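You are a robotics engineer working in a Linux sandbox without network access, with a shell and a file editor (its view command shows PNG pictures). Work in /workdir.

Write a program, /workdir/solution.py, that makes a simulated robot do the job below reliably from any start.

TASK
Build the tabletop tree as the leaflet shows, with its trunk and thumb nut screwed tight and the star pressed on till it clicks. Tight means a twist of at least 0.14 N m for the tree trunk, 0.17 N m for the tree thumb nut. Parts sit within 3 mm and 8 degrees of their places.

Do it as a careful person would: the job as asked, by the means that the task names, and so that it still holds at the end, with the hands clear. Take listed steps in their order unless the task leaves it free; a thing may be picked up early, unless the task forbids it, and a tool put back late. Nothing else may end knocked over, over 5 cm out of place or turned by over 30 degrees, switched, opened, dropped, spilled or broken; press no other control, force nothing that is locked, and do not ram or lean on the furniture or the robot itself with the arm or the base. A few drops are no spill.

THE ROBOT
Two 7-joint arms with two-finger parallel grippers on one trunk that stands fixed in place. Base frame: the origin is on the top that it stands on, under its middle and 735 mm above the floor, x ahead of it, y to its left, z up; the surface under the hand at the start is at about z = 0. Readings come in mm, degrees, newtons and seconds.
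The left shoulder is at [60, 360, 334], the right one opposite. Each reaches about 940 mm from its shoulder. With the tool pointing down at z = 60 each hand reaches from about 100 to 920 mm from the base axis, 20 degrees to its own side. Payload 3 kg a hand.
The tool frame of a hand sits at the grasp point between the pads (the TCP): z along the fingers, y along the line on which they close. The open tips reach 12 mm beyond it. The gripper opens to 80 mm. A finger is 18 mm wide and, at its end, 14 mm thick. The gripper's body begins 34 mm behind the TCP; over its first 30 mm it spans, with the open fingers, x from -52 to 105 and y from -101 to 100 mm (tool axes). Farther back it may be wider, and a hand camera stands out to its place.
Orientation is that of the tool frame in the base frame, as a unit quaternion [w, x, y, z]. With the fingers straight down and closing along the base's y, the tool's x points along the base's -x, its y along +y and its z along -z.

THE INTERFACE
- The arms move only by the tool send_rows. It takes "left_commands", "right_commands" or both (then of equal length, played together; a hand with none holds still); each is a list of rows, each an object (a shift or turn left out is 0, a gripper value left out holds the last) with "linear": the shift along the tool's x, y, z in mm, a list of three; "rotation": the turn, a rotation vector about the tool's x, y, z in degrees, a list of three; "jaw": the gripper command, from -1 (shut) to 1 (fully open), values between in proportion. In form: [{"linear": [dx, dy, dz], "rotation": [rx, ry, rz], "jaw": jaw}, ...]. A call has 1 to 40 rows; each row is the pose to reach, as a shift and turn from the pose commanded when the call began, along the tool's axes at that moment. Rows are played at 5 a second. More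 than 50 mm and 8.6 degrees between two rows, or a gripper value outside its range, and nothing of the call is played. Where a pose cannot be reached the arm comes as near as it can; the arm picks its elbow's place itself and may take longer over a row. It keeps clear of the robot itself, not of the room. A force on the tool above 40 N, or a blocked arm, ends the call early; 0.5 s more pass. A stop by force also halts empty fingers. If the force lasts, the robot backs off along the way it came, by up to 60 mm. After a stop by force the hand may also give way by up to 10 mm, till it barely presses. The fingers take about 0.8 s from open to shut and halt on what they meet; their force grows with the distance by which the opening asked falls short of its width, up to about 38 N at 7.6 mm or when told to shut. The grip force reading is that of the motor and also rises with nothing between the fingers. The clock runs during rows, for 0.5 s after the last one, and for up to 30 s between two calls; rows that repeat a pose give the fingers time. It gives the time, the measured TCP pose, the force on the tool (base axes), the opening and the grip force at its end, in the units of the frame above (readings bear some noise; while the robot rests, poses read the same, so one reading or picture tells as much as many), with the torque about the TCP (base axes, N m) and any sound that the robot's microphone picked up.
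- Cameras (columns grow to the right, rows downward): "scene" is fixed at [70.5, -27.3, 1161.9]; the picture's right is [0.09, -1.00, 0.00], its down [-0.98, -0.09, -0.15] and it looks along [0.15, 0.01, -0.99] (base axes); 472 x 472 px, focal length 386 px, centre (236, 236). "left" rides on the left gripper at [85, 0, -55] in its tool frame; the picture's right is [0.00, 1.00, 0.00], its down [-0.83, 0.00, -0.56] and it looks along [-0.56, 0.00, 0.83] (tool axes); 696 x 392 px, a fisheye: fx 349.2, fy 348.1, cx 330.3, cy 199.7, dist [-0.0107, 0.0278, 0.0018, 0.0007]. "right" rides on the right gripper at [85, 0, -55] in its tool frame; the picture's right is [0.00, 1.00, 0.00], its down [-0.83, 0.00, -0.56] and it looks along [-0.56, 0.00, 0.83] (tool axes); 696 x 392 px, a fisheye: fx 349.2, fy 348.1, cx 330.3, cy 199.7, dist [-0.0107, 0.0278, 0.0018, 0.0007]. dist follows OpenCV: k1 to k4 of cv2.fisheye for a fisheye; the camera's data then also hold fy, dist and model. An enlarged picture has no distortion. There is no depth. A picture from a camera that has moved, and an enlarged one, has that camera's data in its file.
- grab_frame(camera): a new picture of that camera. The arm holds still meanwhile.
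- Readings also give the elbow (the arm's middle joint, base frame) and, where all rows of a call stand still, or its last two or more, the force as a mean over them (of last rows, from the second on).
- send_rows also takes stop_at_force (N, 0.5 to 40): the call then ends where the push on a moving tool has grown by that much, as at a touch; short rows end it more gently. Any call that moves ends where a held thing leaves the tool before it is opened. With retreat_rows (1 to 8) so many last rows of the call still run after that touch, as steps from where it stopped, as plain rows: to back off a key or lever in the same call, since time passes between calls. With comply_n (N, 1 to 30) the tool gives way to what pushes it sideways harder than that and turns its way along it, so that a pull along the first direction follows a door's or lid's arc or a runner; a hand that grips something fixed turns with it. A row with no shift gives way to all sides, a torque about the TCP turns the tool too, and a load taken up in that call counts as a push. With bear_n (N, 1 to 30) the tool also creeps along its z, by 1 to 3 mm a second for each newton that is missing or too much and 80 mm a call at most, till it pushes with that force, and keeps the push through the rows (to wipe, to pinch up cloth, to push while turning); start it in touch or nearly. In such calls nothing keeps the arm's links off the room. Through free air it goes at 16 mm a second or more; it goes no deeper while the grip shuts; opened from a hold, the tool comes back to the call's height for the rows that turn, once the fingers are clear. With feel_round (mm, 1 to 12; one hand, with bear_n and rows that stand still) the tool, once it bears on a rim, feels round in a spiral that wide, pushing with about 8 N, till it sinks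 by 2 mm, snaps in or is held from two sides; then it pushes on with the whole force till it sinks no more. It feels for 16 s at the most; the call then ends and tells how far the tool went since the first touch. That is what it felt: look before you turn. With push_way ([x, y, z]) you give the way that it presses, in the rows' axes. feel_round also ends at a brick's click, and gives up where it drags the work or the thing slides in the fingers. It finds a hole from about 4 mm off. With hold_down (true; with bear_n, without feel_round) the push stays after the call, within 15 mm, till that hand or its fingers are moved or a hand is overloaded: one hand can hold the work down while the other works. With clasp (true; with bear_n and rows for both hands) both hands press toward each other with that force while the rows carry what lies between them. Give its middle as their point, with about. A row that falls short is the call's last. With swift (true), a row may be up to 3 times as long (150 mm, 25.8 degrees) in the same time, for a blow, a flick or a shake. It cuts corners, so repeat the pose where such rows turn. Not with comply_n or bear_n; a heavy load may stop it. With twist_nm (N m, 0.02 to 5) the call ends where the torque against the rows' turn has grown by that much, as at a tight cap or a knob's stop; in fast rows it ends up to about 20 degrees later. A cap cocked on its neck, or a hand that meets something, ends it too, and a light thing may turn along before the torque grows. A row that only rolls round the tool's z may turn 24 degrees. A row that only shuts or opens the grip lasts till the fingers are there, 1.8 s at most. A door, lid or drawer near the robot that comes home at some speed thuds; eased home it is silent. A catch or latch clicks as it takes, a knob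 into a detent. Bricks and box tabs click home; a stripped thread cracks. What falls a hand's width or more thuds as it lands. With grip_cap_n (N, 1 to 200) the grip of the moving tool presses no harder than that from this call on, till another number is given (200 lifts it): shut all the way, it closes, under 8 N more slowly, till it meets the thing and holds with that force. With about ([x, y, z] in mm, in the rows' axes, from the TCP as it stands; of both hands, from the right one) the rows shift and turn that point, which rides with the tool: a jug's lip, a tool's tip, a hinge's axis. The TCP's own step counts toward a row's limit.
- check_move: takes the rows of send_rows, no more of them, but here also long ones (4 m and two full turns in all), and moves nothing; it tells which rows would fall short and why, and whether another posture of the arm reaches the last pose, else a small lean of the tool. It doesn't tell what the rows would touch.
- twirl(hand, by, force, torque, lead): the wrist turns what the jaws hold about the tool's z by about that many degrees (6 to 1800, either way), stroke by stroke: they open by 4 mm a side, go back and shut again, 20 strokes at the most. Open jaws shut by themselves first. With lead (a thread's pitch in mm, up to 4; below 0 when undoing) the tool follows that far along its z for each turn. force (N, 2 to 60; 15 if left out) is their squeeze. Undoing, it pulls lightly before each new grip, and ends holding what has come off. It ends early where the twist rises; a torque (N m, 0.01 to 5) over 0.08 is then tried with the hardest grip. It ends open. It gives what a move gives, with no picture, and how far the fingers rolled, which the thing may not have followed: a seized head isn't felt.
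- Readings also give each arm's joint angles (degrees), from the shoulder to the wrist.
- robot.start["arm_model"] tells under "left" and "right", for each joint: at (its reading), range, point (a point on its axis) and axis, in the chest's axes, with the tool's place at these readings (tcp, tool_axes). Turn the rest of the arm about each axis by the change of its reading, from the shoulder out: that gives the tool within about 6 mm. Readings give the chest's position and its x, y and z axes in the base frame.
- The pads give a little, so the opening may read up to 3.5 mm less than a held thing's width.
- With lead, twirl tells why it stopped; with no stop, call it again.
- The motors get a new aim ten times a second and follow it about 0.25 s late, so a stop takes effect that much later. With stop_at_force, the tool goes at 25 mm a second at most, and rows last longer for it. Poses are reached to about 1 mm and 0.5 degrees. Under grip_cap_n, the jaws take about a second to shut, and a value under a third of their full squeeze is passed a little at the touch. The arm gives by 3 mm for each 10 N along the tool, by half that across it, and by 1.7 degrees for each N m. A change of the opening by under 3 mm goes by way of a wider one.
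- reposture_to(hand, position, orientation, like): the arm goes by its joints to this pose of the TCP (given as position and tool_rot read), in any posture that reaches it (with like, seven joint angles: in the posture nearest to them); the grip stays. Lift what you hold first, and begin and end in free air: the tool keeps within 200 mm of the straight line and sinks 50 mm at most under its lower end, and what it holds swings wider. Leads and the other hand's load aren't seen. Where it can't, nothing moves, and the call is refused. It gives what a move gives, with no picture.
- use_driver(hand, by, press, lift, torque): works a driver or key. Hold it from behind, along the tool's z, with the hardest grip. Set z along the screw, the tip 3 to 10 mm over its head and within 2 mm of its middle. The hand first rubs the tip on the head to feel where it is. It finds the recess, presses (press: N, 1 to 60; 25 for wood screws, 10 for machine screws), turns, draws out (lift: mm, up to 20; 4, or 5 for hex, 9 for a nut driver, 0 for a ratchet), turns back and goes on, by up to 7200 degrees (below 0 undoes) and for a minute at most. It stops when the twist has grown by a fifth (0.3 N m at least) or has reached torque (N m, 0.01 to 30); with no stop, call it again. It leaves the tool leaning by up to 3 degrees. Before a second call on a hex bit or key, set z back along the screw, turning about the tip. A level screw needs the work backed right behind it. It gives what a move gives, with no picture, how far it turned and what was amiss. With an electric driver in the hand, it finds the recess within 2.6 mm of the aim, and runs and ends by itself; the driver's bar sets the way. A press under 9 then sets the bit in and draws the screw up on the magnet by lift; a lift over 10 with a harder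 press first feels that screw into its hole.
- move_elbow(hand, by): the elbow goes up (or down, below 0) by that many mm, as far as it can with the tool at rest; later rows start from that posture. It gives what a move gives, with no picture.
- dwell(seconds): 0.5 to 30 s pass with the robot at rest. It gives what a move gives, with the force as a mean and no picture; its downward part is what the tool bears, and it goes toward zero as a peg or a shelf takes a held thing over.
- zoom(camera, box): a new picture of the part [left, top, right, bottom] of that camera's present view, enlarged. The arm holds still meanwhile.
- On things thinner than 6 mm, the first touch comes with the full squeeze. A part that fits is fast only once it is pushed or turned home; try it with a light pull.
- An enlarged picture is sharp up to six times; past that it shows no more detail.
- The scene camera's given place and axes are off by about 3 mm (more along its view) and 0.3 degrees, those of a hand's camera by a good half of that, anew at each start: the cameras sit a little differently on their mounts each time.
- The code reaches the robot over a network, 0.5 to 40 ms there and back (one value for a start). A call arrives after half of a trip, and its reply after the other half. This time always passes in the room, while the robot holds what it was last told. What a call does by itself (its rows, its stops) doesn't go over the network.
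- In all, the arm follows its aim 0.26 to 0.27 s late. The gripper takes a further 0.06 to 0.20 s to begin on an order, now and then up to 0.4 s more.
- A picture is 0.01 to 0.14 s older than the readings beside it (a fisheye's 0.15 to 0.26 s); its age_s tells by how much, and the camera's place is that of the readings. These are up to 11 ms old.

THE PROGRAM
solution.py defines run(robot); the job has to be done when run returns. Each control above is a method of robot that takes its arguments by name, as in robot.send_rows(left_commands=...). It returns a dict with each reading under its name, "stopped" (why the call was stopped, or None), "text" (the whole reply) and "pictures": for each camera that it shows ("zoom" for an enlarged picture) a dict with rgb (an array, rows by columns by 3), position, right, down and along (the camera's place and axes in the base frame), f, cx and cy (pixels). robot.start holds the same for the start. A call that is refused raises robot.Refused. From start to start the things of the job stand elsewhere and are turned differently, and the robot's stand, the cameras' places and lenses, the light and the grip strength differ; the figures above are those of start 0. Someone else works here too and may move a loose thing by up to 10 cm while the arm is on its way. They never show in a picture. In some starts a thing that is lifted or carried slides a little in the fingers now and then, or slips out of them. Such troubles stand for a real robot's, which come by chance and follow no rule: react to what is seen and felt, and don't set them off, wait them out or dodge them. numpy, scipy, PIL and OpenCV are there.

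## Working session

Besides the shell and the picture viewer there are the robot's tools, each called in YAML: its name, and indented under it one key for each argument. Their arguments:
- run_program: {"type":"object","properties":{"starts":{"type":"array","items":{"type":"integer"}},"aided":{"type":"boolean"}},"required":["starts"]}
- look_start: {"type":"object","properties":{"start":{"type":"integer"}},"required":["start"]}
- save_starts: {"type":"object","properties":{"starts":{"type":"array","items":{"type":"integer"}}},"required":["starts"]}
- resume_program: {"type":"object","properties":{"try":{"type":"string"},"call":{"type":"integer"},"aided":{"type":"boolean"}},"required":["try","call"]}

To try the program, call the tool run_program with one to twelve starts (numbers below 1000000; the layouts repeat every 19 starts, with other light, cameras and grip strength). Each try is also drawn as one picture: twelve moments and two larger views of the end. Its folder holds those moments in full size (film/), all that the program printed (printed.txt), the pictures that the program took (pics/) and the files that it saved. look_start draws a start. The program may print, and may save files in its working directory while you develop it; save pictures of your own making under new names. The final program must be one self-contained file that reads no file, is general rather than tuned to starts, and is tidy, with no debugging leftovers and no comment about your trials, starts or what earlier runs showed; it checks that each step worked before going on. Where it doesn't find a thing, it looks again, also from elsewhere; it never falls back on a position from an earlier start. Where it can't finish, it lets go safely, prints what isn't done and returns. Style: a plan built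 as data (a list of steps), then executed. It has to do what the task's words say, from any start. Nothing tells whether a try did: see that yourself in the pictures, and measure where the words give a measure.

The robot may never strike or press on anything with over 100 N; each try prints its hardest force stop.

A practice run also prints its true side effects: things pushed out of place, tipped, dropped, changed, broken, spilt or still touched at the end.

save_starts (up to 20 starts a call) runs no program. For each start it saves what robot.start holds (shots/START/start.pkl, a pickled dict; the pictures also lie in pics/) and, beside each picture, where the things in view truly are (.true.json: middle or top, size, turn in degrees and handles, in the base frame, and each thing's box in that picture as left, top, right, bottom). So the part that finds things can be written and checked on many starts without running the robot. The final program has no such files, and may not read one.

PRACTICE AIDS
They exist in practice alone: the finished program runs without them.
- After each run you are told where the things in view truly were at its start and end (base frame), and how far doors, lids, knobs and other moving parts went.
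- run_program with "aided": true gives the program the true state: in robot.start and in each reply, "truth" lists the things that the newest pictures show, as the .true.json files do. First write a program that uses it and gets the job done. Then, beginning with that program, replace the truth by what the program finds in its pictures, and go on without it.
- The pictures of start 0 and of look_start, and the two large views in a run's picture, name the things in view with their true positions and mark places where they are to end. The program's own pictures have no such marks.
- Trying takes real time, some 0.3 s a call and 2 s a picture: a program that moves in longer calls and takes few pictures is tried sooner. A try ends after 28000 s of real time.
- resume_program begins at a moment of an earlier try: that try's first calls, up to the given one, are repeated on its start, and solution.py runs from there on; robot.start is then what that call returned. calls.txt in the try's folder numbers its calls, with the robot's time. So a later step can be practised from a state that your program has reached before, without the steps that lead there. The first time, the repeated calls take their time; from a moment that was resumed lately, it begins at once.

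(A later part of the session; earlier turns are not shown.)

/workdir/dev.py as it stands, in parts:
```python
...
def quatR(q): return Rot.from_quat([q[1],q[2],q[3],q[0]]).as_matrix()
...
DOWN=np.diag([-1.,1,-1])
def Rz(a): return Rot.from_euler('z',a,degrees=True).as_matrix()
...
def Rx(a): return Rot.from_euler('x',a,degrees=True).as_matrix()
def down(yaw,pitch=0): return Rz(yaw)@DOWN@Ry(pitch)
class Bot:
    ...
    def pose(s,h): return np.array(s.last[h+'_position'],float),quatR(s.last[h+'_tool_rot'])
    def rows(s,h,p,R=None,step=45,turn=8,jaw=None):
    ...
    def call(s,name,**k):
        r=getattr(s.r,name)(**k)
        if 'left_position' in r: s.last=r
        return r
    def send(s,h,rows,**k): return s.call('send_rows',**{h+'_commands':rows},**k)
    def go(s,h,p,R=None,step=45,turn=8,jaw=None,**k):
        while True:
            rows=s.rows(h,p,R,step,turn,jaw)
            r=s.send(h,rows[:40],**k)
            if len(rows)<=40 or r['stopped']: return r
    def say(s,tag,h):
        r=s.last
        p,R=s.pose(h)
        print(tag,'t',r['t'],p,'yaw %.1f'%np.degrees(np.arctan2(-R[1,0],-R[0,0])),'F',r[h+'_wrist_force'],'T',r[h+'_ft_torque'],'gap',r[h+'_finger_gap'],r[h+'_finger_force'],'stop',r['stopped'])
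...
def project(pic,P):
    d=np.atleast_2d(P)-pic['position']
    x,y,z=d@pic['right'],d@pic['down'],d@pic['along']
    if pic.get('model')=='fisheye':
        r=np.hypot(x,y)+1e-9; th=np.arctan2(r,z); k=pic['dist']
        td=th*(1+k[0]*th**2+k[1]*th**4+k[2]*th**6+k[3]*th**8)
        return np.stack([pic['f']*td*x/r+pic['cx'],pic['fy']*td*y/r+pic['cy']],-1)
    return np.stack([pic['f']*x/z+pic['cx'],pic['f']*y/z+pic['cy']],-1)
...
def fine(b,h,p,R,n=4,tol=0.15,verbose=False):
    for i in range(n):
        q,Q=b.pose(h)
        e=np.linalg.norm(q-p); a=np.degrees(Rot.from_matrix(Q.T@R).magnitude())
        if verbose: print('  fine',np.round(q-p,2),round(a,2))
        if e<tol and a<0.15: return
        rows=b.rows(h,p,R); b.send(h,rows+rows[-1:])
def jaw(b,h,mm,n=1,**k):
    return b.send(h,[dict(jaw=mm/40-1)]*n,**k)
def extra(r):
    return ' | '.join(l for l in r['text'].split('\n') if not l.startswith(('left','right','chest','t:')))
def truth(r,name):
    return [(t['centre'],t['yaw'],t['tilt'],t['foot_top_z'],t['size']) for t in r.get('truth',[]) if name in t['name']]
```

```bash
cd /workdir; cat >> dev.py <<'E'
def tilted(point,yaw,tilt,s=0):
    """pad centre at point (shifted back by s horizontally)"""
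    R=down(yaw,-tilt); f=Rz(yaw)@[1,0,0]
    return np.array(point,float)-f*s-R[:,2]*3,R
def mean_ft(b,h,n=4):
    F=[];T=[]
    for i in range(n):
        r=b.call('dwell',seconds=0.5); F.append(r[h+'_wrist_force']); T.append(r[h+'_ft_torque'])
    return np.mean(F,0),np.mean(T,0),np.std(T,0)
E
cat > solution.py <<'E'
import sys; sys.path.insert(0,'/workdir')
from dev import *
def run(robot):
    b=Bot(robot); h='right'
    b.last=robot.dwell(seconds=0.5)
    p,R=b.pose(h)
    jaw(b,h,50,4)
    b.go(h,p+[0,0,60],R)
    A=np.array([370.7,-159.6,0])
    yaw=45
    b.go(h,*tilted(A+[0,0,260],yaw,47.5,60))
    b.go(h,*tilted(A+[0,0,55],yaw,47.5,30),step=20,stop_at_force=6); b.say('low',h)
    b.go(h,*tilted(A+[0,0,55],yaw,47.5,5.5),step=5,stop_at_force=4)
    fine(b,h,*tilted(A+[0,0,55],yaw,47.5,5.5)); b.say('at',h)
    robot.grab_frame(camera=h)
    F0,T0,sd=mean_ft(b,h); print(F0,T0,sd)
    jaw(b,h,0,2); b.say('grip',h)
    p,R=b.pose(h)
    b.go(h,p-[0,0,2],R); b.say('press',h)
    for k in range(14):
        p,R=b.pose(h)
        ab=R.T@(A+[0,0,p[2]]-p); ax=R.T@[0,0,-1]
        r=b.send(h,[dict(rotation=(ax*1.5*(i+1)).tolist()) for i in range(2)],about=ab.tolist()); e=extra(r)
        F,T,sd=mean_ft(b,h,3); p,R=b.pose(h)
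        g=robot.grab_frame(camera=h)
        print('yaw %.1f'%np.degrees(np.arctan2(-R[1,0],-R[0,0])),F.round(1),T.round(2),'tau %.3f'%(T[2]+np.cross(p-A,F)[2]/1000),[(t[0][:2],t[1]) for t in truth(g,'trunk')+truth(g,'base')],e,extra(b.last))
E
```

```text
(no output)
```

resume_program:
  try: "007_start0"
  call: 48
  aided: true

```text
start 0: the program ran to its end; ended at 193 s after 89 calls; force stops 0; side effects: tree trunk is still touched; picture: runs/011_start0/film.png
truly, at the start (base frame, mm): tree collar middle [557.0, 133.0, 19.0], turned -65.0 degrees; longest dark bough middle [372.0, 149.0, 22.0], turned 86.0 degrees; longest pale bough middle [428.0, -481.0, 22.0], turned -122.0 degrees; wooden bead middle [128.0, 81.0, 7.0], turned -86.0 degrees; long dark bough middle [290.0, 105.0, 22.0], turned -90.0 degrees; long pale bough middle [290.0, -425.0, 22.0], turned -90.0 degrees; wooden bead middle [228.0, 166.0, 16.0], turned -114.0 degrees; short dark bough middle [248.0, -77.0, 22.0], turned 85.0 degrees; short pale bough middle [396.0, -320.0, 22.0], turned -54.0 degrees; wooden bead middle [189.0, -135.0, 16.0], turned 143.0 degrees; shortest dark bough middle [434.0, 9.0, 22.0], turned -179.0 degrees; shortest pale bough middle [216.0, -429.0, 22.0], turned 77.0 degrees; tree trunk middle [490.0, -290.0, 108.0], turned -90.0 degrees; tree thumb nut middle [188.0, 79.0, 14.0], turned 27.0 degrees; tree star middle [220.0, -340.0, 45.0], turned -90.0 degrees; leaflet middle [634.0, -160.0, 142.0], turned -90.0 degrees
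truly, at the end (base frame, mm): tree collar middle [557.0, 133.0, 19.0], turned -65.0 degrees; longest dark bough middle [372.0, 149.0, 22.0], turned 86.0 degrees; longest pale bough middle [428.0, -481.0, 22.0], turned -122.0 degrees; wooden bead middle [128.0, 81.0, 7.0], turned -86.0 degrees; long dark bough middle [290.0, 105.0, 22.0], turned -90.0 degrees; long pale bough middle [290.0, -425.0, 22.0], turned -90.0 degrees; wooden bead middle [228.0, 166.0, 16.0], turned -114.0 degrees; short dark bough middle [248.0, -77.0, 22.0], turned 85.0 degrees; short pale bough middle [396.0, -320.0, 22.0], turned -54.0 degrees; wooden bead middle [189.0, -135.0, 16.0], turned 143.0 degrees; shortest dark bough middle [434.0, 9.0, 22.0], turned -179.0 degrees; shortest pale bough middle [216.0, -429.0, 22.0], turned 77.0 degrees; tree trunk middle [373.0, -160.0, 134.0], turned -74.0 degrees; tree thumb nut middle [188.0, 79.0, 14.0], turned 27.0 degrees; tree star middle [220.0, -340.0, 45.0], turned -90.0 degrees; round log base middle [373.0, -160.0, 27.0], turned -93.0 degrees
low t 122.8 [ 347.1 -184.1  264.1] yaw -11.0 F [-0.8, 0.4, -1.3] T [-0.01, 0.01, 0.0] gap 49.4 0.0 stop None
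at t 130.2 [ 363.8 -166.6   76.6] yaw 38.4 F [-1.2, -0.6, -0.3] T [0.0, -0.02, 0.04] gap 49.4 0.0 stop None
[-0.075  0.275  0.125] [-0.01   0.025  0.02 ] [0.00707107 0.02872281 0.02345208]
grip t 135.9 [ 362.5 -166.9   78.1] yaw 38.6 F [-5.9, 1.3, 5.9] T [-0.02, -0.03, 0.06] gap 4.3 38.2 stop None
press t 136.6 [ 362.6 -166.9   78.2] yaw 38.6 F [-4.3, 1.1, 5.3] T [-0.02, -0.07, 0.04] gap 4.3 37.9 stop None
yaw 35.6 [-4.3  0.4  3.1] [ 0.   -0.12  0.05] tau 0.020 [([372.0, -159.0], -73.0), ([372.0, -159.0], -93.0)]  
yaw 35.6 [-3.7  0.8  2.6] [-0.02 -0.12  0.01] tau -0.019 [([372.0, -159.0], -73.0), ([372.0, -159.0], -93.0)]  
yaw 32.9 [-4.7  1.   2.6] [-0.05 -0.15  0.04] tau -0.002 [([372.0, -159.0], -73.0), ([372.0, -159.0], -93.0)]  
yaw 32.8 [-4.   0.9  2.6] [-0.08 -0.12  0.01] tau -0.026 [([373.0, -159.0], -73.0), ([373.0, -159.0], -93.0)]  
yaw 30.1 [-0.7  0.6  3.5] [-0.05 -0.1   0.02] tau 0.011 [([373.0, -159.0], -73.0), ([373.0, -159.0], -93.0)]  
yaw 26.9 [-0.8  0.4  4.2] [-0.05 -0.08  0.01] tau -0.002 [([373.0, -159.0], -73.0), ([373.0, -159.0], -93.0)]  
yaw 23.9 [-0.4  1.2  3.8] [-0.03 -0.08  0.03] tau 0.014 [([373.0, -159.0], -73.0), ([373.0, -159.0], -93.0)]  
yaw 20.6 [-1.4  0.9  2.9] [-0.05 -0.08  0.04] tau 0.028 [([373.0, -159.0], -73.0), ([373.0, -159.0], -93.0)]  
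yaw 18.0 [-0.5  1.   3.4] [-0.09 -0.09  0.07] tau 0.055 [([373.0, -160.0], -74.0), ([373.0, -159.0], -93.0)]  
yaw 15.1 [-0.2  2.1  3.5] [ 0.02 -0.08  0.02] tau -0.006 [([373.0, -160.0], -74.0), ([373.0, -160.0], -93.0)]  
yaw 12.1 [-3.2  0.4  2.3] [-0.01 -0.03 -0.01] tau -0.024 [([373.0, -160.0], -74.0), ([373.0, -160.0], -93.0)]  
yaw 8.7 [-0.4  1.9  4.1] [-0.08 -0.08  0.01] tau -0.013 [([373.0, -160.0], -74.0), ([373.0, -160.0], -93.0)]  
yaw 6.2 [0.  1.3 3.3] [-0.06 -0.04  0.03] tau 0.020 [([373.0, -160.0], -74.0), ([373.0, -160.0], -93.0)]  
yaw 2.5 [0.5 1.6 3.6] [-0.07 -0.02  0.03] tau 0.014 [([373.0, -160.0], -74.0), ([373.0, -160.0], -93.0)]
```

```bash
cd /workdir; python3 - <<'E'
s=open('solution.py').read()
s=s.replace("    A=np.array","    b.go(h,[400,-420,330],down(0)); h='left'; jaw(b,h,50,1)\n    A=np.array").replace("yaw=45","yaw=-75")
s=s.replace("    b.go(h,*tilted(A+[0,0,260],yaw,47.5,60))","    b.go(h,*tilted(A+[0,0,260],yaw,47.5,60)); print(robot.check_move(left_commands=b.rows(h,*tilted(A+[0,0,55],yaw,47.5,5),step=100))['text'])")
open('solution.py','w').write(s)
E
```

```text
(no output)
```

resume_program:
  try: "007_start0"
  call: 48
  aided: true

```text
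start 0: the program ran to its end; ended at 203 s after 90 calls; force stops 0; side effects: tree trunk is still touched; picture: runs/012_start0/film.png
truly, at the start (base frame, mm): tree collar middle [557.0, 133.0, 19.0], turned -65.0 degrees; longest dark bough middle [372.0, 149.0, 22.0], turned 86.0 degrees; longest pale bough middle [428.0, -481.0, 22.0], turned -122.0 degrees; wooden bead middle [128.0, 81.0, 7.0], turned -86.0 degrees; long dark bough middle [290.0, 105.0, 22.0], turned -90.0 degrees; long pale bough middle [290.0, -425.0, 22.0], turned -90.0 degrees; wooden bead middle [228.0, 166.0, 16.0], turned -114.0 degrees; short dark bough middle [248.0, -77.0, 22.0], turned 85.0 degrees; short pale bough middle [396.0, -320.0, 22.0], turned -54.0 degrees; wooden bead middle [189.0, -135.0, 16.0], turned 143.0 degrees; shortest dark bough middle [434.0, 9.0, 22.0], turned -179.0 degrees; shortest pale bough middle [216.0, -429.0, 22.0], turned 77.0 degrees; tree trunk middle [490.0, -290.0, 108.0], turned -90.0 degrees; tree thumb nut middle [188.0, 79.0, 14.0], turned 27.0 degrees; tree star middle [220.0, -340.0, 45.0], turned -90.0 degrees; leaflet middle [634.0, -160.0, 142.0], turned -90.0 degrees
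truly, at the end (base frame, mm): tree collar middle [557.0, 133.0, 19.0], turned -65.0 degrees; longest dark bough middle [372.0, 149.0, 22.0], turned 86.0 degrees; longest pale bough middle [428.0, -481.0, 22.0], turned -122.0 degrees; long dark bough middle [290.0, 105.0, 22.0], turned -90.0 degrees; long pale bough middle [290.0, -425.0, 22.0], turned -90.0 degrees; short dark bough middle [248.0, -77.0, 22.0], turned 85.0 degrees; short pale bough middle [396.0, -320.0, 22.0], turned -54.0 degrees; wooden bead middle [189.0, -135.0, 16.0], turned 143.0 degrees; shortest pale bough middle [216.0, -429.0, 22.0], turned 77.0 degrees; tree trunk middle [371.0, -160.0, 134.0], turned -97.0 degrees; tree thumb nut middle [188.0, 79.0, 14.0], turned 27.0 degrees; tree star middle [220.0, -340.0, 45.0], turned -90.0 degrees; round log base middle [371.0, -160.0, 27.0], turned -97.0 degrees; tree project board middle [448.0, -160.0, 14.0], turned -90.0 degrees; leaflet middle [634.0, -160.0, 142.0], turned -90.0 degrees
every row is in reach
low t 134.8 [ 360.8 -128.4   55.9] yaw -75.1 F [0.0, -1.4, -0.4] T [0.02, -0.02, -0.01] gap 50.0 0.0 stop None
at t 140.3 [ 368.2 -151.9   56.9] yaw -74.6 F [-0.5, -0.2, 0.2] T [-0.05, -0.02, -0.01] gap 50.0 0.0 stop None
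[-0.05  -0.225 -0.475] [-0.0025  0.01    0.0075] [0.01299038 0.03       0.0147902 ]
grip t 145.8 [ 368.9 -151.8   56.8] yaw -75.0 F [-0.3, 0.2, -1.0] T [-0.03, 0.02, 0.03] gap 26.6 37.9 stop None
press t 146.5 [ 368.9 -151.8   56.8] yaw -75.0 F [0.0, 0.1, 5.6] T [0.04, 0.0, 0.04] gap 26.6 38.6 stop None
yaw -77.9 [-2.   0.6  5.8] [ 0.03 -0.    0.11] tau 0.128 [([371.0, -160.0], -75.0), ([371.0, -160.0], -92.0)]  
yaw -80.5 [-1.9  0.5  5.1] [0.05 0.01 0.15] tau 0.161 [([371.0, -160.0], -78.0), ([371.0, -160.0], -92.0)]  
yaw -83.8 [-2.1  0.1  5.4] [ 0.03 -0.01  0.17] tau 0.190 [([371.0, -160.0], -81.0), ([371.0, -160.0], -92.0)]  
yaw -86.7 [-0.8  0.5  5.4] [0.04 0.01 0.18] tau 0.190 [([371.0, -160.0], -84.0), ([371.0, -160.0], -93.0)]  
yaw -89.6 [-1.5  1.1  5.7] [ 0.   -0.03  0.22] tau 0.236 [([371.0, -160.0], -87.0), ([371.0, -160.0], -93.0)]  
yaw -92.5 [-2.3  0.4  5.1] [ 0.04 -0.02  0.17] tau 0.184 [([371.0, -160.0], -90.0), ([371.0, -160.0], -93.0)]  
yaw -95.3 [-1.4  0.5  5.5] [0.02 0.06 0.26] tau 0.268 [([371.0, -160.0], -92.0), ([371.0, -160.0], -93.0)]  
yaw -98.3 [-1.6 -0.2  3.6] [-0.03 -0.04  0.24] tau 0.252 [([371.0, -160.0], -92.0), ([371.0, -160.0], -93.0)]  
yaw -101.3 [-1.1  0.5  3.3] [0.02 0.01 0.22] tau 0.226 [([371.0, -160.0], -93.0), ([371.0, -160.0], -93.0)]  
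yaw -104.1 [-1.5 -0.1  3.4] [-0.    0.03  0.27] tau 0.284 [([371.0, -159.0], -94.0), ([371.0, -159.0], -94.0)]  
yaw -107.0 [-1.   0.4  4.1] [-0.02  0.12  0.39] tau 0.399 [([371.0, -159.0], -94.0), ([371.0, -159.0], -95.0)]  
yaw -110.4 [1.  1.4 3.6] [0.07 0.24 0.19] tau 0.191 [([371.0, -160.0], -96.0), ([372.0, -160.0], -96.0)]  
yaw -112.9 [ 1.3 -0.1  3.6] [0.01 0.01 0.32] tau 0.310 [([371.0, -160.0], -97.0), ([371.0, -160.0], -97.0)]  
yaw -116.4 [0.7 3.1 4.4] [ 0.01 -0.01  0.3 ] tau 0.308 [([371.0, -160.0], -97.0), ([371.0, -160.0], -97.0)]
```

```bash
cd /workdir; tail -1 runs/012_start0/calls.txt; cat > solution.py <<'E'
import sys; sys.path.insert(0,'/workdir')
from dev import *
A=np.array([371.,-160.,0])
def pick(b,h,pt,yaw,tilt,op):
    pt=np.array(pt,float)
    b.go(h,*tilted([pt[0],pt[1],300],yaw,tilt),jaw=op/40-1)
    b.go(h,*tilted(pt+[0,0,40],yaw,tilt))
    b.go(h,*tilted(pt,yaw,tilt),step=10,stop_at_force=8); fine(b,h,*tilted(pt,yaw,tilt),n=2,tol=.4)
    jaw(b,h,0,1); b.say('grip',h)
    b.go(h,*tilted([pt[0],pt[1],300],yaw,tilt),step=30)
def thread(b,h,yaw,tilt,s,z0,z1,op,name):
    b.go(h,*tilted(A+[0,0,300],yaw,tilt,s),step=30)
    b.go(h,*tilted(A+[0,0,z0],yaw,tilt,s),step=20);fine(b,h,*tilted(A+[0,0,z0],yaw,tilt,s),n=3,tol=.4)
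    g=b.r.grab_frame(camera=h); print(truth(g,name),truth(g,'trunk'))
    r=b.go(h,*tilted(A+[0,0,z1],yaw,tilt,s),step=5,stop_at_force=4); b.say('down',h)
    r=jaw(b,h,op,3); print(extra(r))
    p,R=b.pose(h); r=b.go(h,[p[0],p[1],300],R,step=30); print(extra(r))
    g=b.r.grab_frame(camera=h); print(truth(g,name),truth(g,'trunk'))
def run(robot):
    b=Bot(robot); h='left'
    b.last=robot.dwell(seconds=0.5)
    jaw(b,h,60,3)
    b.go(h,*tilted(A+[0,0,60],-116,47.5,40))
    b.go(h,*tilted(A+[0,0,300],-90,40,60))
    pick(b,h,[557,133,21],0,0,75)
    thread(b,h,-90,0,0,250,199,75,'collar')
    # longest dark: hole 45 mm ahead of the pads
    u=Rz(-94)@[1,0,0]
    pick(b,h,np.array([372,149,24])-u*45,-94,20,40)
    thread(b,h,-90,20,45,255,72,30,'longest dark')
    b.go(h,[400,200,300],down(0))
    h='right'
    u=Rz(58)@[1,0,0]
    pick(b,h,np.array([428,-481,24])-u*45,58,20,40)
    thread(b,h,0,20,45,255,72,30,'longest pale')
    b.go(h,[400,-400,300],down(0))
    h='left'
    pick(b,h,[228,166,22.5],0,0,45)
    thread(b,h,-45,0,0,250,199,45,'bead')
E
```

```text
138 202.6 s grab_frame
```

resume_program:
  try: "012_start0"
  call: 138
  aided: true

```text
start 0: the program ran to its end; ended at 326 s after 74 calls; force stops 1, the hardest at 40 N; side effects: none; picture: runs/013_start0/film.png
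truly, at the start (base frame, mm): tree collar middle [557.0, 133.0, 19.0], turned -65.0 degrees; longest dark bough middle [372.0, 149.0, 22.0], turned 86.0 degrees; longest pale bough middle [428.0, -481.0, 22.0], turned -122.0 degrees; wooden bead middle [128.0, 81.0, 7.0], turned -86.0 degrees; long dark bough middle [290.0, 105.0, 22.0], turned -90.0 degrees; long pale bough middle [290.0, -425.0, 22.0], turned -90.0 degrees; wooden bead middle [228.0, 166.0, 16.0], turned -114.0 degrees; short dark bough middle [248.0, -77.0, 22.0], turned 85.0 degrees; short pale bough middle [396.0, -320.0, 22.0], turned -54.0 degrees; wooden bead middle [189.0, -135.0, 16.0], turned 143.0 degrees; shortest dark bough middle [434.0, 9.0, 22.0], turned -179.0 degrees; shortest pale bough middle [216.0, -429.0, 22.0], turned 77.0 degrees; tree trunk middle [490.0, -290.0, 108.0], turned -90.0 degrees; tree thumb nut middle [188.0, 79.0, 14.0], turned 27.0 degrees; tree star middle [220.0, -340.0, 45.0], turned -90.0 degrees; leaflet middle [634.0, -160.0, 142.0], turned -90.0 degrees
truly, at the end (base frame, mm): tree collar middle [371.0, -159.0, 45.0], turned -156.0 degrees; longest dark bough middle [353.0, 162.0, 16.0], turned 86.0 degrees; longest pale bough middle [372.0, -160.0, 76.0], turned -180.0 degrees; wooden bead middle [128.0, 81.0, 7.0], turned -86.0 degrees; long dark bough middle [290.0, 105.0, 22.0], turned -90.0 degrees; long pale bough middle [290.0, -425.0, 22.0], turned -90.0 degrees; wooden bead middle [371.0, -160.0, 96.0], turned -157.0 degrees; short dark bough middle [248.0, -77.0, 22.0], turned 85.0 degrees; short pale bough middle [396.0, -320.0, 22.0], turned -54.0 degrees; wooden bead middle [189.0, -135.0, 16.0], turned 143.0 degrees; shortest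 dark bough middle [434.0, 9.0, 22.0], turned -179.0 degrees; shortest pale bough middle [216.0, -429.0, 22.0], turned 77.0 degrees; tree trunk middle [371.0, -160.0, 134.0], turned -94.0 degrees; tree thumb nut middle [188.0, 79.0, 14.0], turned 27.0 degrees; tree star middle [220.0, -340.0, 45.0], turned -90.0 degrees; round log base middle [371.0, -160.0, 27.0], turned -95.0 degrees
, 28.0, 197.0])]
grip t 243.4 [374.4 194.9  27.2] yaw -94.2 F [-0.2, -0.8, 0.7] T [0.05, 0.01, 0.01] gap 13.5 37.8 stop None
[([353.0, 162.0, 16.0], 86.0, 90, [9.0, 23.0], [190.0, 14.0, 26.0])] [([371.0, -160.0, 134.0], -94.0, 0, [35.0, 232.0], [28.0, 28.0, 197.0])]
down t 260.3 [ 369.7 -114.2   74.4] yaw -90.2 F [0.4, 0.3, 0.0] T [0.02, 0.0, 0.0] gap 0.0 29.7 stop None
hardest press of base, trunk or arm so far: 70 N | stops so far: 2, the hardest at 40 N
hardest press of base, trunk or arm so far: 70 N | stops so far: 2, the hardest at 40 N
[([353.0, 162.0, 16.0], 86.0, 90, [9.0, 23.0], [190.0, 14.0, 26.0])] [([371.0, -160.0, 134.0], -94.0, 0, [35.0, 232.0], [28.0, 28.0, 197.0])]
grip t 276.6 [ 404.1 -520.1   27.2] yaw 58.2 F [0.4, 0.7, 1.4] T [-0.05, 0.02, 0.01] gap 13.6 38.1 stop None
[([370.0, -160.0, 253.0], 180.0, 0, [240.0, 266.0], [190.0, 14.0, 26.0])] [([371.0, -160.0, 134.0], -94.0, 0, [35.0, 232.0], [28.0, 28.0, 197.0])]
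down t 294.5 [ 325.6 -159.8   81. ] yaw 0.2 F [-1.1, 0.7, 0.1] T [0.01, 0.01, 0.01] gap 13.6 38.7 stop stopped in row 37 (right hand): the force on the tool changed by as much as was asked; the commanded pose now lies on the row's line, as far along as the tool got
hardest press of base, trunk or arm so far: 70 N | stops so far: 2, the hardest at 40 N
hardest press of base, trunk or arm so far: 70 N | stops so far: 2, the hardest at 40 N
[([372.0, -160.0, 76.0], -180.0, 0, [63.0, 89.0], [190.0, 14.0, 26.0])] [([371.0, -160.0, 134.0], -94.0, 0, [35.0, 232.0], [28.0, 28.0, 197.0])]
grip t 309.6 [228.  165.9  25.1] yaw -0.3 F [0.2, 0.5, 0.2] T [0.03, -0.02, -0.01] gap 22.5 38.2 stop None
[([128.0, 81.0, 7.0], -86.0, 0, [0.0, 14.0], [24.0, 23.0, 14.0]), ([371.0, -160.0, 245.0], -156.0, 0, [237.0, 252.0], [24.0, 23.0, 14.0]), ([189.0, -135.0, 16.0], 143.0, 0, [9.0, 23.0], [24.0, 23.0, 14.0])] [([371.0, -160.0, 134.0], -94.0, 0, [35.0, 232.0], [28.0, 28.0, 197.0])]
down t 323.4 [ 370.3 -159.7  201.6] yaw -45.3 F [0.8, -0.4, 0.4] T [0.02, -0.01, 0.01] gap 22.5 38.4 stop None
heard: thud | hardest press of base, trunk or arm so far: 70 N | stops so far: 3, the hardest at 40 N
hardest press of base, trunk or arm so far: 70 N | stops so far: 3, the hardest at 40 N
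[([128.0, 81.0, 7.0], -86.0, 0, [0.0, 14.0], [24.0, 23.0, 14.0]), ([371.0, -160.0, 96.0], -157.0, 0, [89.0, 103.0], [24.0, 23.0, 14.0]), ([189.0, -135.0, 16.0], 143.0, 0, [9.0, 23.0], [24.0, 23.0, 14.0])] [([371.0, -160.0, 134.0], -94.0, 0, [35.0, 232.0], [28.0, 28.0, 197.0])]
```

```bash
cd /workdir; head -12 runs/013_start0/printed.txt | cut -c1-300; cat runs/013_start0/calls.txt | sed -n 155,175p; ls -la --time-style=full-iso runs/013_start0/pics | awk '{print $7,$9}' | tail -20 | grep png; ls -la --time-style=full-iso runs/013_start0/ | awk '{print $7,$9}'
```

```text
grip t 218.5 [557.3 134.8  21.9] yaw 0.2 F [1.3, -0.1, -0.3] T [0.01, 0.0, -0.02] gap 51.9 38.0 stop None
[([372.0, -160.0, 250.0], -156.0, 1, [240.0, 261.0], [52.0, 52.0, 20.0])] [([371.0, -160.0, 134.0], -94.0, 0, [35.0, 232.0], [28.0, 28.0, 197.0])]
down t 230.7 [ 370.7 -160.6  201.9] yaw -90.0 F [0.1, 1.0, 0.1] T [-0.03, 0.0, -0.01] gap 51.9 37.8 stop None
heard: thud | stops so far: 1, the hardest at 40 N
stops so far: 1, the hardest at 40 N
[([371.0, -159.0, 45.0], -156.0, 0, [35.0, 55.0], [52.0, 52.0, 20.0])] [([371.0, -160.0, 134.0], -94.0, 0, [35.0, 232.0], [28.0, 28.0, 197.0])]
grip t 243.4 [374.4 194.9  27.2] yaw -94.2 F [-0.2, -0.8, 0.7] T [0.05, 0.01, 0.01] gap 13.5 37.8 stop None
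[([353.0, 162.0, 16.0], 86.0, 90, [9.0, 23.0], [190.0, 14.0, 26.0])] [([371.0, -160.0, 134.0], -94.0, 0, [35.0, 232.0], [28.0, 28.0, 197.0])]
down t 260.3 [ 369.7 -114.2   74.4] yaw -90.2 F [0.4, 0.3, 0.0] T [0.02, 0.0, 0.0] gap 0.0 29.7 stop None
hardest press of base, trunk or arm so far: 70 N | stops so far: 2, the hardest at 40 N
hardest press of base, trunk or arm so far: 70 N | stops so far: 2, the hardest at 40 N
[([353.0, 162.0, 16.0], 86.0, 90, [9.0, 23.0], [190.0, 14.0, 26.0])] [([371.0, -160.0, 134.0], -94.0, 0, [35.0, 232.0], [28.0, 28.0, 197.0])]
155 228.0 s grab_frame
156 230.7 s send_rows
157 232.2 s send_rows
158 233.6 s send_rows
159 233.6 s grab_frame
160 235.9 s send_rows
161 238.2 s send_rows
162 240.3 s send_rows
163 241.3 s send_rows
164 242.2 s send_rows
165 243.4 s send_rows
166 245.4 s send_rows
167 248.3 s send_rows
168 249.5 s send_rows
169 250.4 s send_rows
170 251.3 s send_rows
171 252.3 s send_rows
172 252.3 s grab_frame
173 260.3 s send_rows
174 261.8 s send_rows
175 264.1 s send_rows
00:00:00.000000000 161_left.png
00:00:00.000000000 180_left.png
00:00:00.000000000 185_left.png
00:00:00.000000000 199_left.png
00:00:00.000000000 204_left.png
00:00:00.000000000 219_right.png
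00:00:00.000000000 224_right.png
00:00:00.000000000 239_left.png
00:00:00.000000000 243_left.png
 
00:04:09.628279519 .
23:56:56.796264602 ..
00:00:00.000000000 calls.txt
00:04:09.596279518 film
00:00:00.000000000 film.png
00:03:49.535796503 pics
00:03:49.564278828 printed.txt
23:56:56.805334175 solution.py
```

View /workdir/runs/013_start0/film.png

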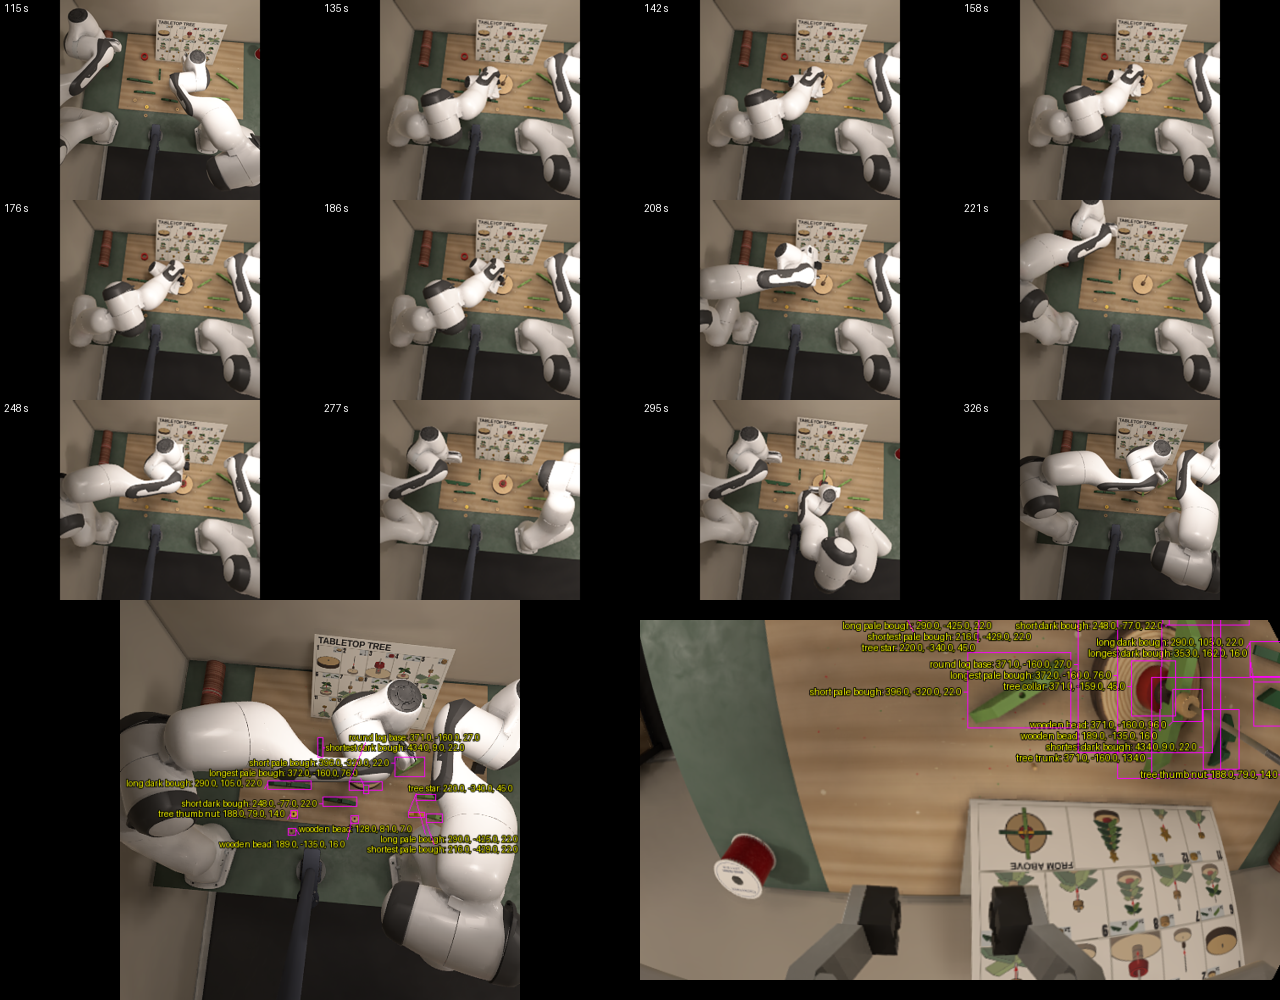

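```bash
cd /workdir
cat >> dev.py <<'E'
CAM=np.array([85.,0,-55])
def pose_yp(R,near=0):
    yaw=np.degrees(np.arctan2(-R[0,1],R[1,1])); yaw=near+(yaw-near+180)%360-180
    M=(Rz(yaw)@DOWN).T@R
    return yaw,np.degrees(np.arctan2(M[0,2],M[0,0]))
class Bot2(Bot):
    def __init__(s,robot):
        super().__init__(robot); s.yaw={h:pose_yp(s.pose(h)[1])[0] for h in ('left','right')}; s.log=open('log.txt','w'); s.t0=time.time(); s.recs=[]
    def call(s,name,**k):
        r=super().call(name,**k)
        hs=[h for h in ('left','right') if h+'_commands' in k or k.get('hand')==h]
        s.log.write('%.0f %s %s | %s\n'%(time.time()-s.t0,name,r.get('t'),extra(r)[:200]))
        for h in hs if 't' in r else []: s.log.write('     %s %s yp %s el %s q %s F %s gap %s\n'%(h,r[h+'_position'],np.round(pose_yp(s.pose(h)[1]),1),r[h+'_elbow'],r[h+'_joint angles'],r[h+'_wrist_force'],r[h+'_finger_gap']))
        s.log.flush(); return r
    def path(s,h,goal,n=None,step=48,turn=8):
        p0,R0=s.pose(h); y0,t0=pose_yp(R0,s.yaw[h]); p,y,t=goal
        m=max(1,int(np.ceil(max(np.linalg.norm(p-p0)/step,np.hypot(y-y0,t-t0)/turn))))
        if n is None: return m
        return [dict(linear=(R0.T@(p-p0)*a).tolist(),rotation=Rot.from_matrix(R0.T@down(y0+(y-y0)*a,t0+(t-t0)*a)).as_rotvec(degrees=True).tolist()) for a in np.arange(1,n+1)/n]
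    def move(s,goals,step=48,**k):
        n=max(s.path(h,g,step=step) for h,g in goals.items())
        r=s.call('send_rows',**{h+'_commands':s.path(h,g,n) for h,g in goals.items()},**k)
        for h,g in goals.items(): s.yaw[h]=g[1]
        return r
    def zoom(s,h,box,tag):
        r=s.call('zoom',camera=h,box=[int(v) for v in box]); pic=r['pictures']['zoom']
        s.recs.append(dict(tag=tag,hand=h,pic=pic,truth=r.get('truth'),read={k:v for k,v in s.last.items() if k not in('pictures','truth','text')}))
        return pic
def cam_at(c,yaw,pitch): return (np.array(c,float)-down(yaw,pitch)@CAM,yaw,pitch)
def fish(b,h):
    p,R=b.pose(h); m=b.r.start['pictures'][h]; R0=quatR(b.r.start[h+'_tool_rot'])
    o=dict(m); o['position']=p+R@CAM
    for k in('right','down','along'): o[k]=R@R0.T@m[k]
    return o
def zoom_on(b,h,P,rad,tag):
    f=fish(b,h); u,v=project(f,P)[0]; half=max(30,f['f']*rad/np.linalg.norm(P-f['position']))
    return b.zoom(h,[max(0,u-half),max(0,v-half),min(696,u+half),min(392,v+half)],tag)
def aim(P,dist,yaw,pitch,up=10,side=0):
    """camera sees P at dist, up degrees above its axis"""
    a=np.radians(34.3-up); d=down(yaw,pitch)@(Rx(-side)@np.array([-np.sin(a),0,np.cos(a)]))
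    return cam_at(P-d*dist,yaw,pitch)
E
cat > solution.py <<'E'
import sys; sys.path.insert(0,'/workdir')
from dev import *
import json
def run(robot):
    b=Bot2(robot); H=('left','right'); S=dict(left=1,right=-1)
    T=robot.start['truth']
    tr=[t for t in T if 'trunk' in t['name']][0]['centre']; B=np.array([tr[0]-120,tr[1]+130,35.])
    b.move({h:(b.pose(h)[0]*[1,1,0]+[0,0,400],0,0) for h in H})
    for x in (490,250):
        b.move({h:cam_at([x,230*S[h],520],0,24) for h in H})
        for h in H:
            for box in ([70,0,335,280],[325,0,590,280]): b.zoom(h,box,'survey')
    for h in H:
        o=H[h=='left']; s=S[h]
        b.move({o:(np.array([400,380*S[o],400.]),0,0),h:aim(B,300,0,10)})
        zoom_on(b,h,B,85,'cal')
        for g in (aim(B,290,-60*s,25),aim(B,330,-120*s,5,0,-15),aim(B,400,-40*s,-10,15,15)):
            b.move({h:g}); zoom_on(b,h,B,85,'cal')
        b.move({h:(np.array([400,380*s,400.]),0,0)})
    pickle.dump((b.recs,T,B),open('recs.pkl','wb'))
    print('real',time.time()-b.t0,time.strftime('%X'))
E
```

```text
(no output)
```

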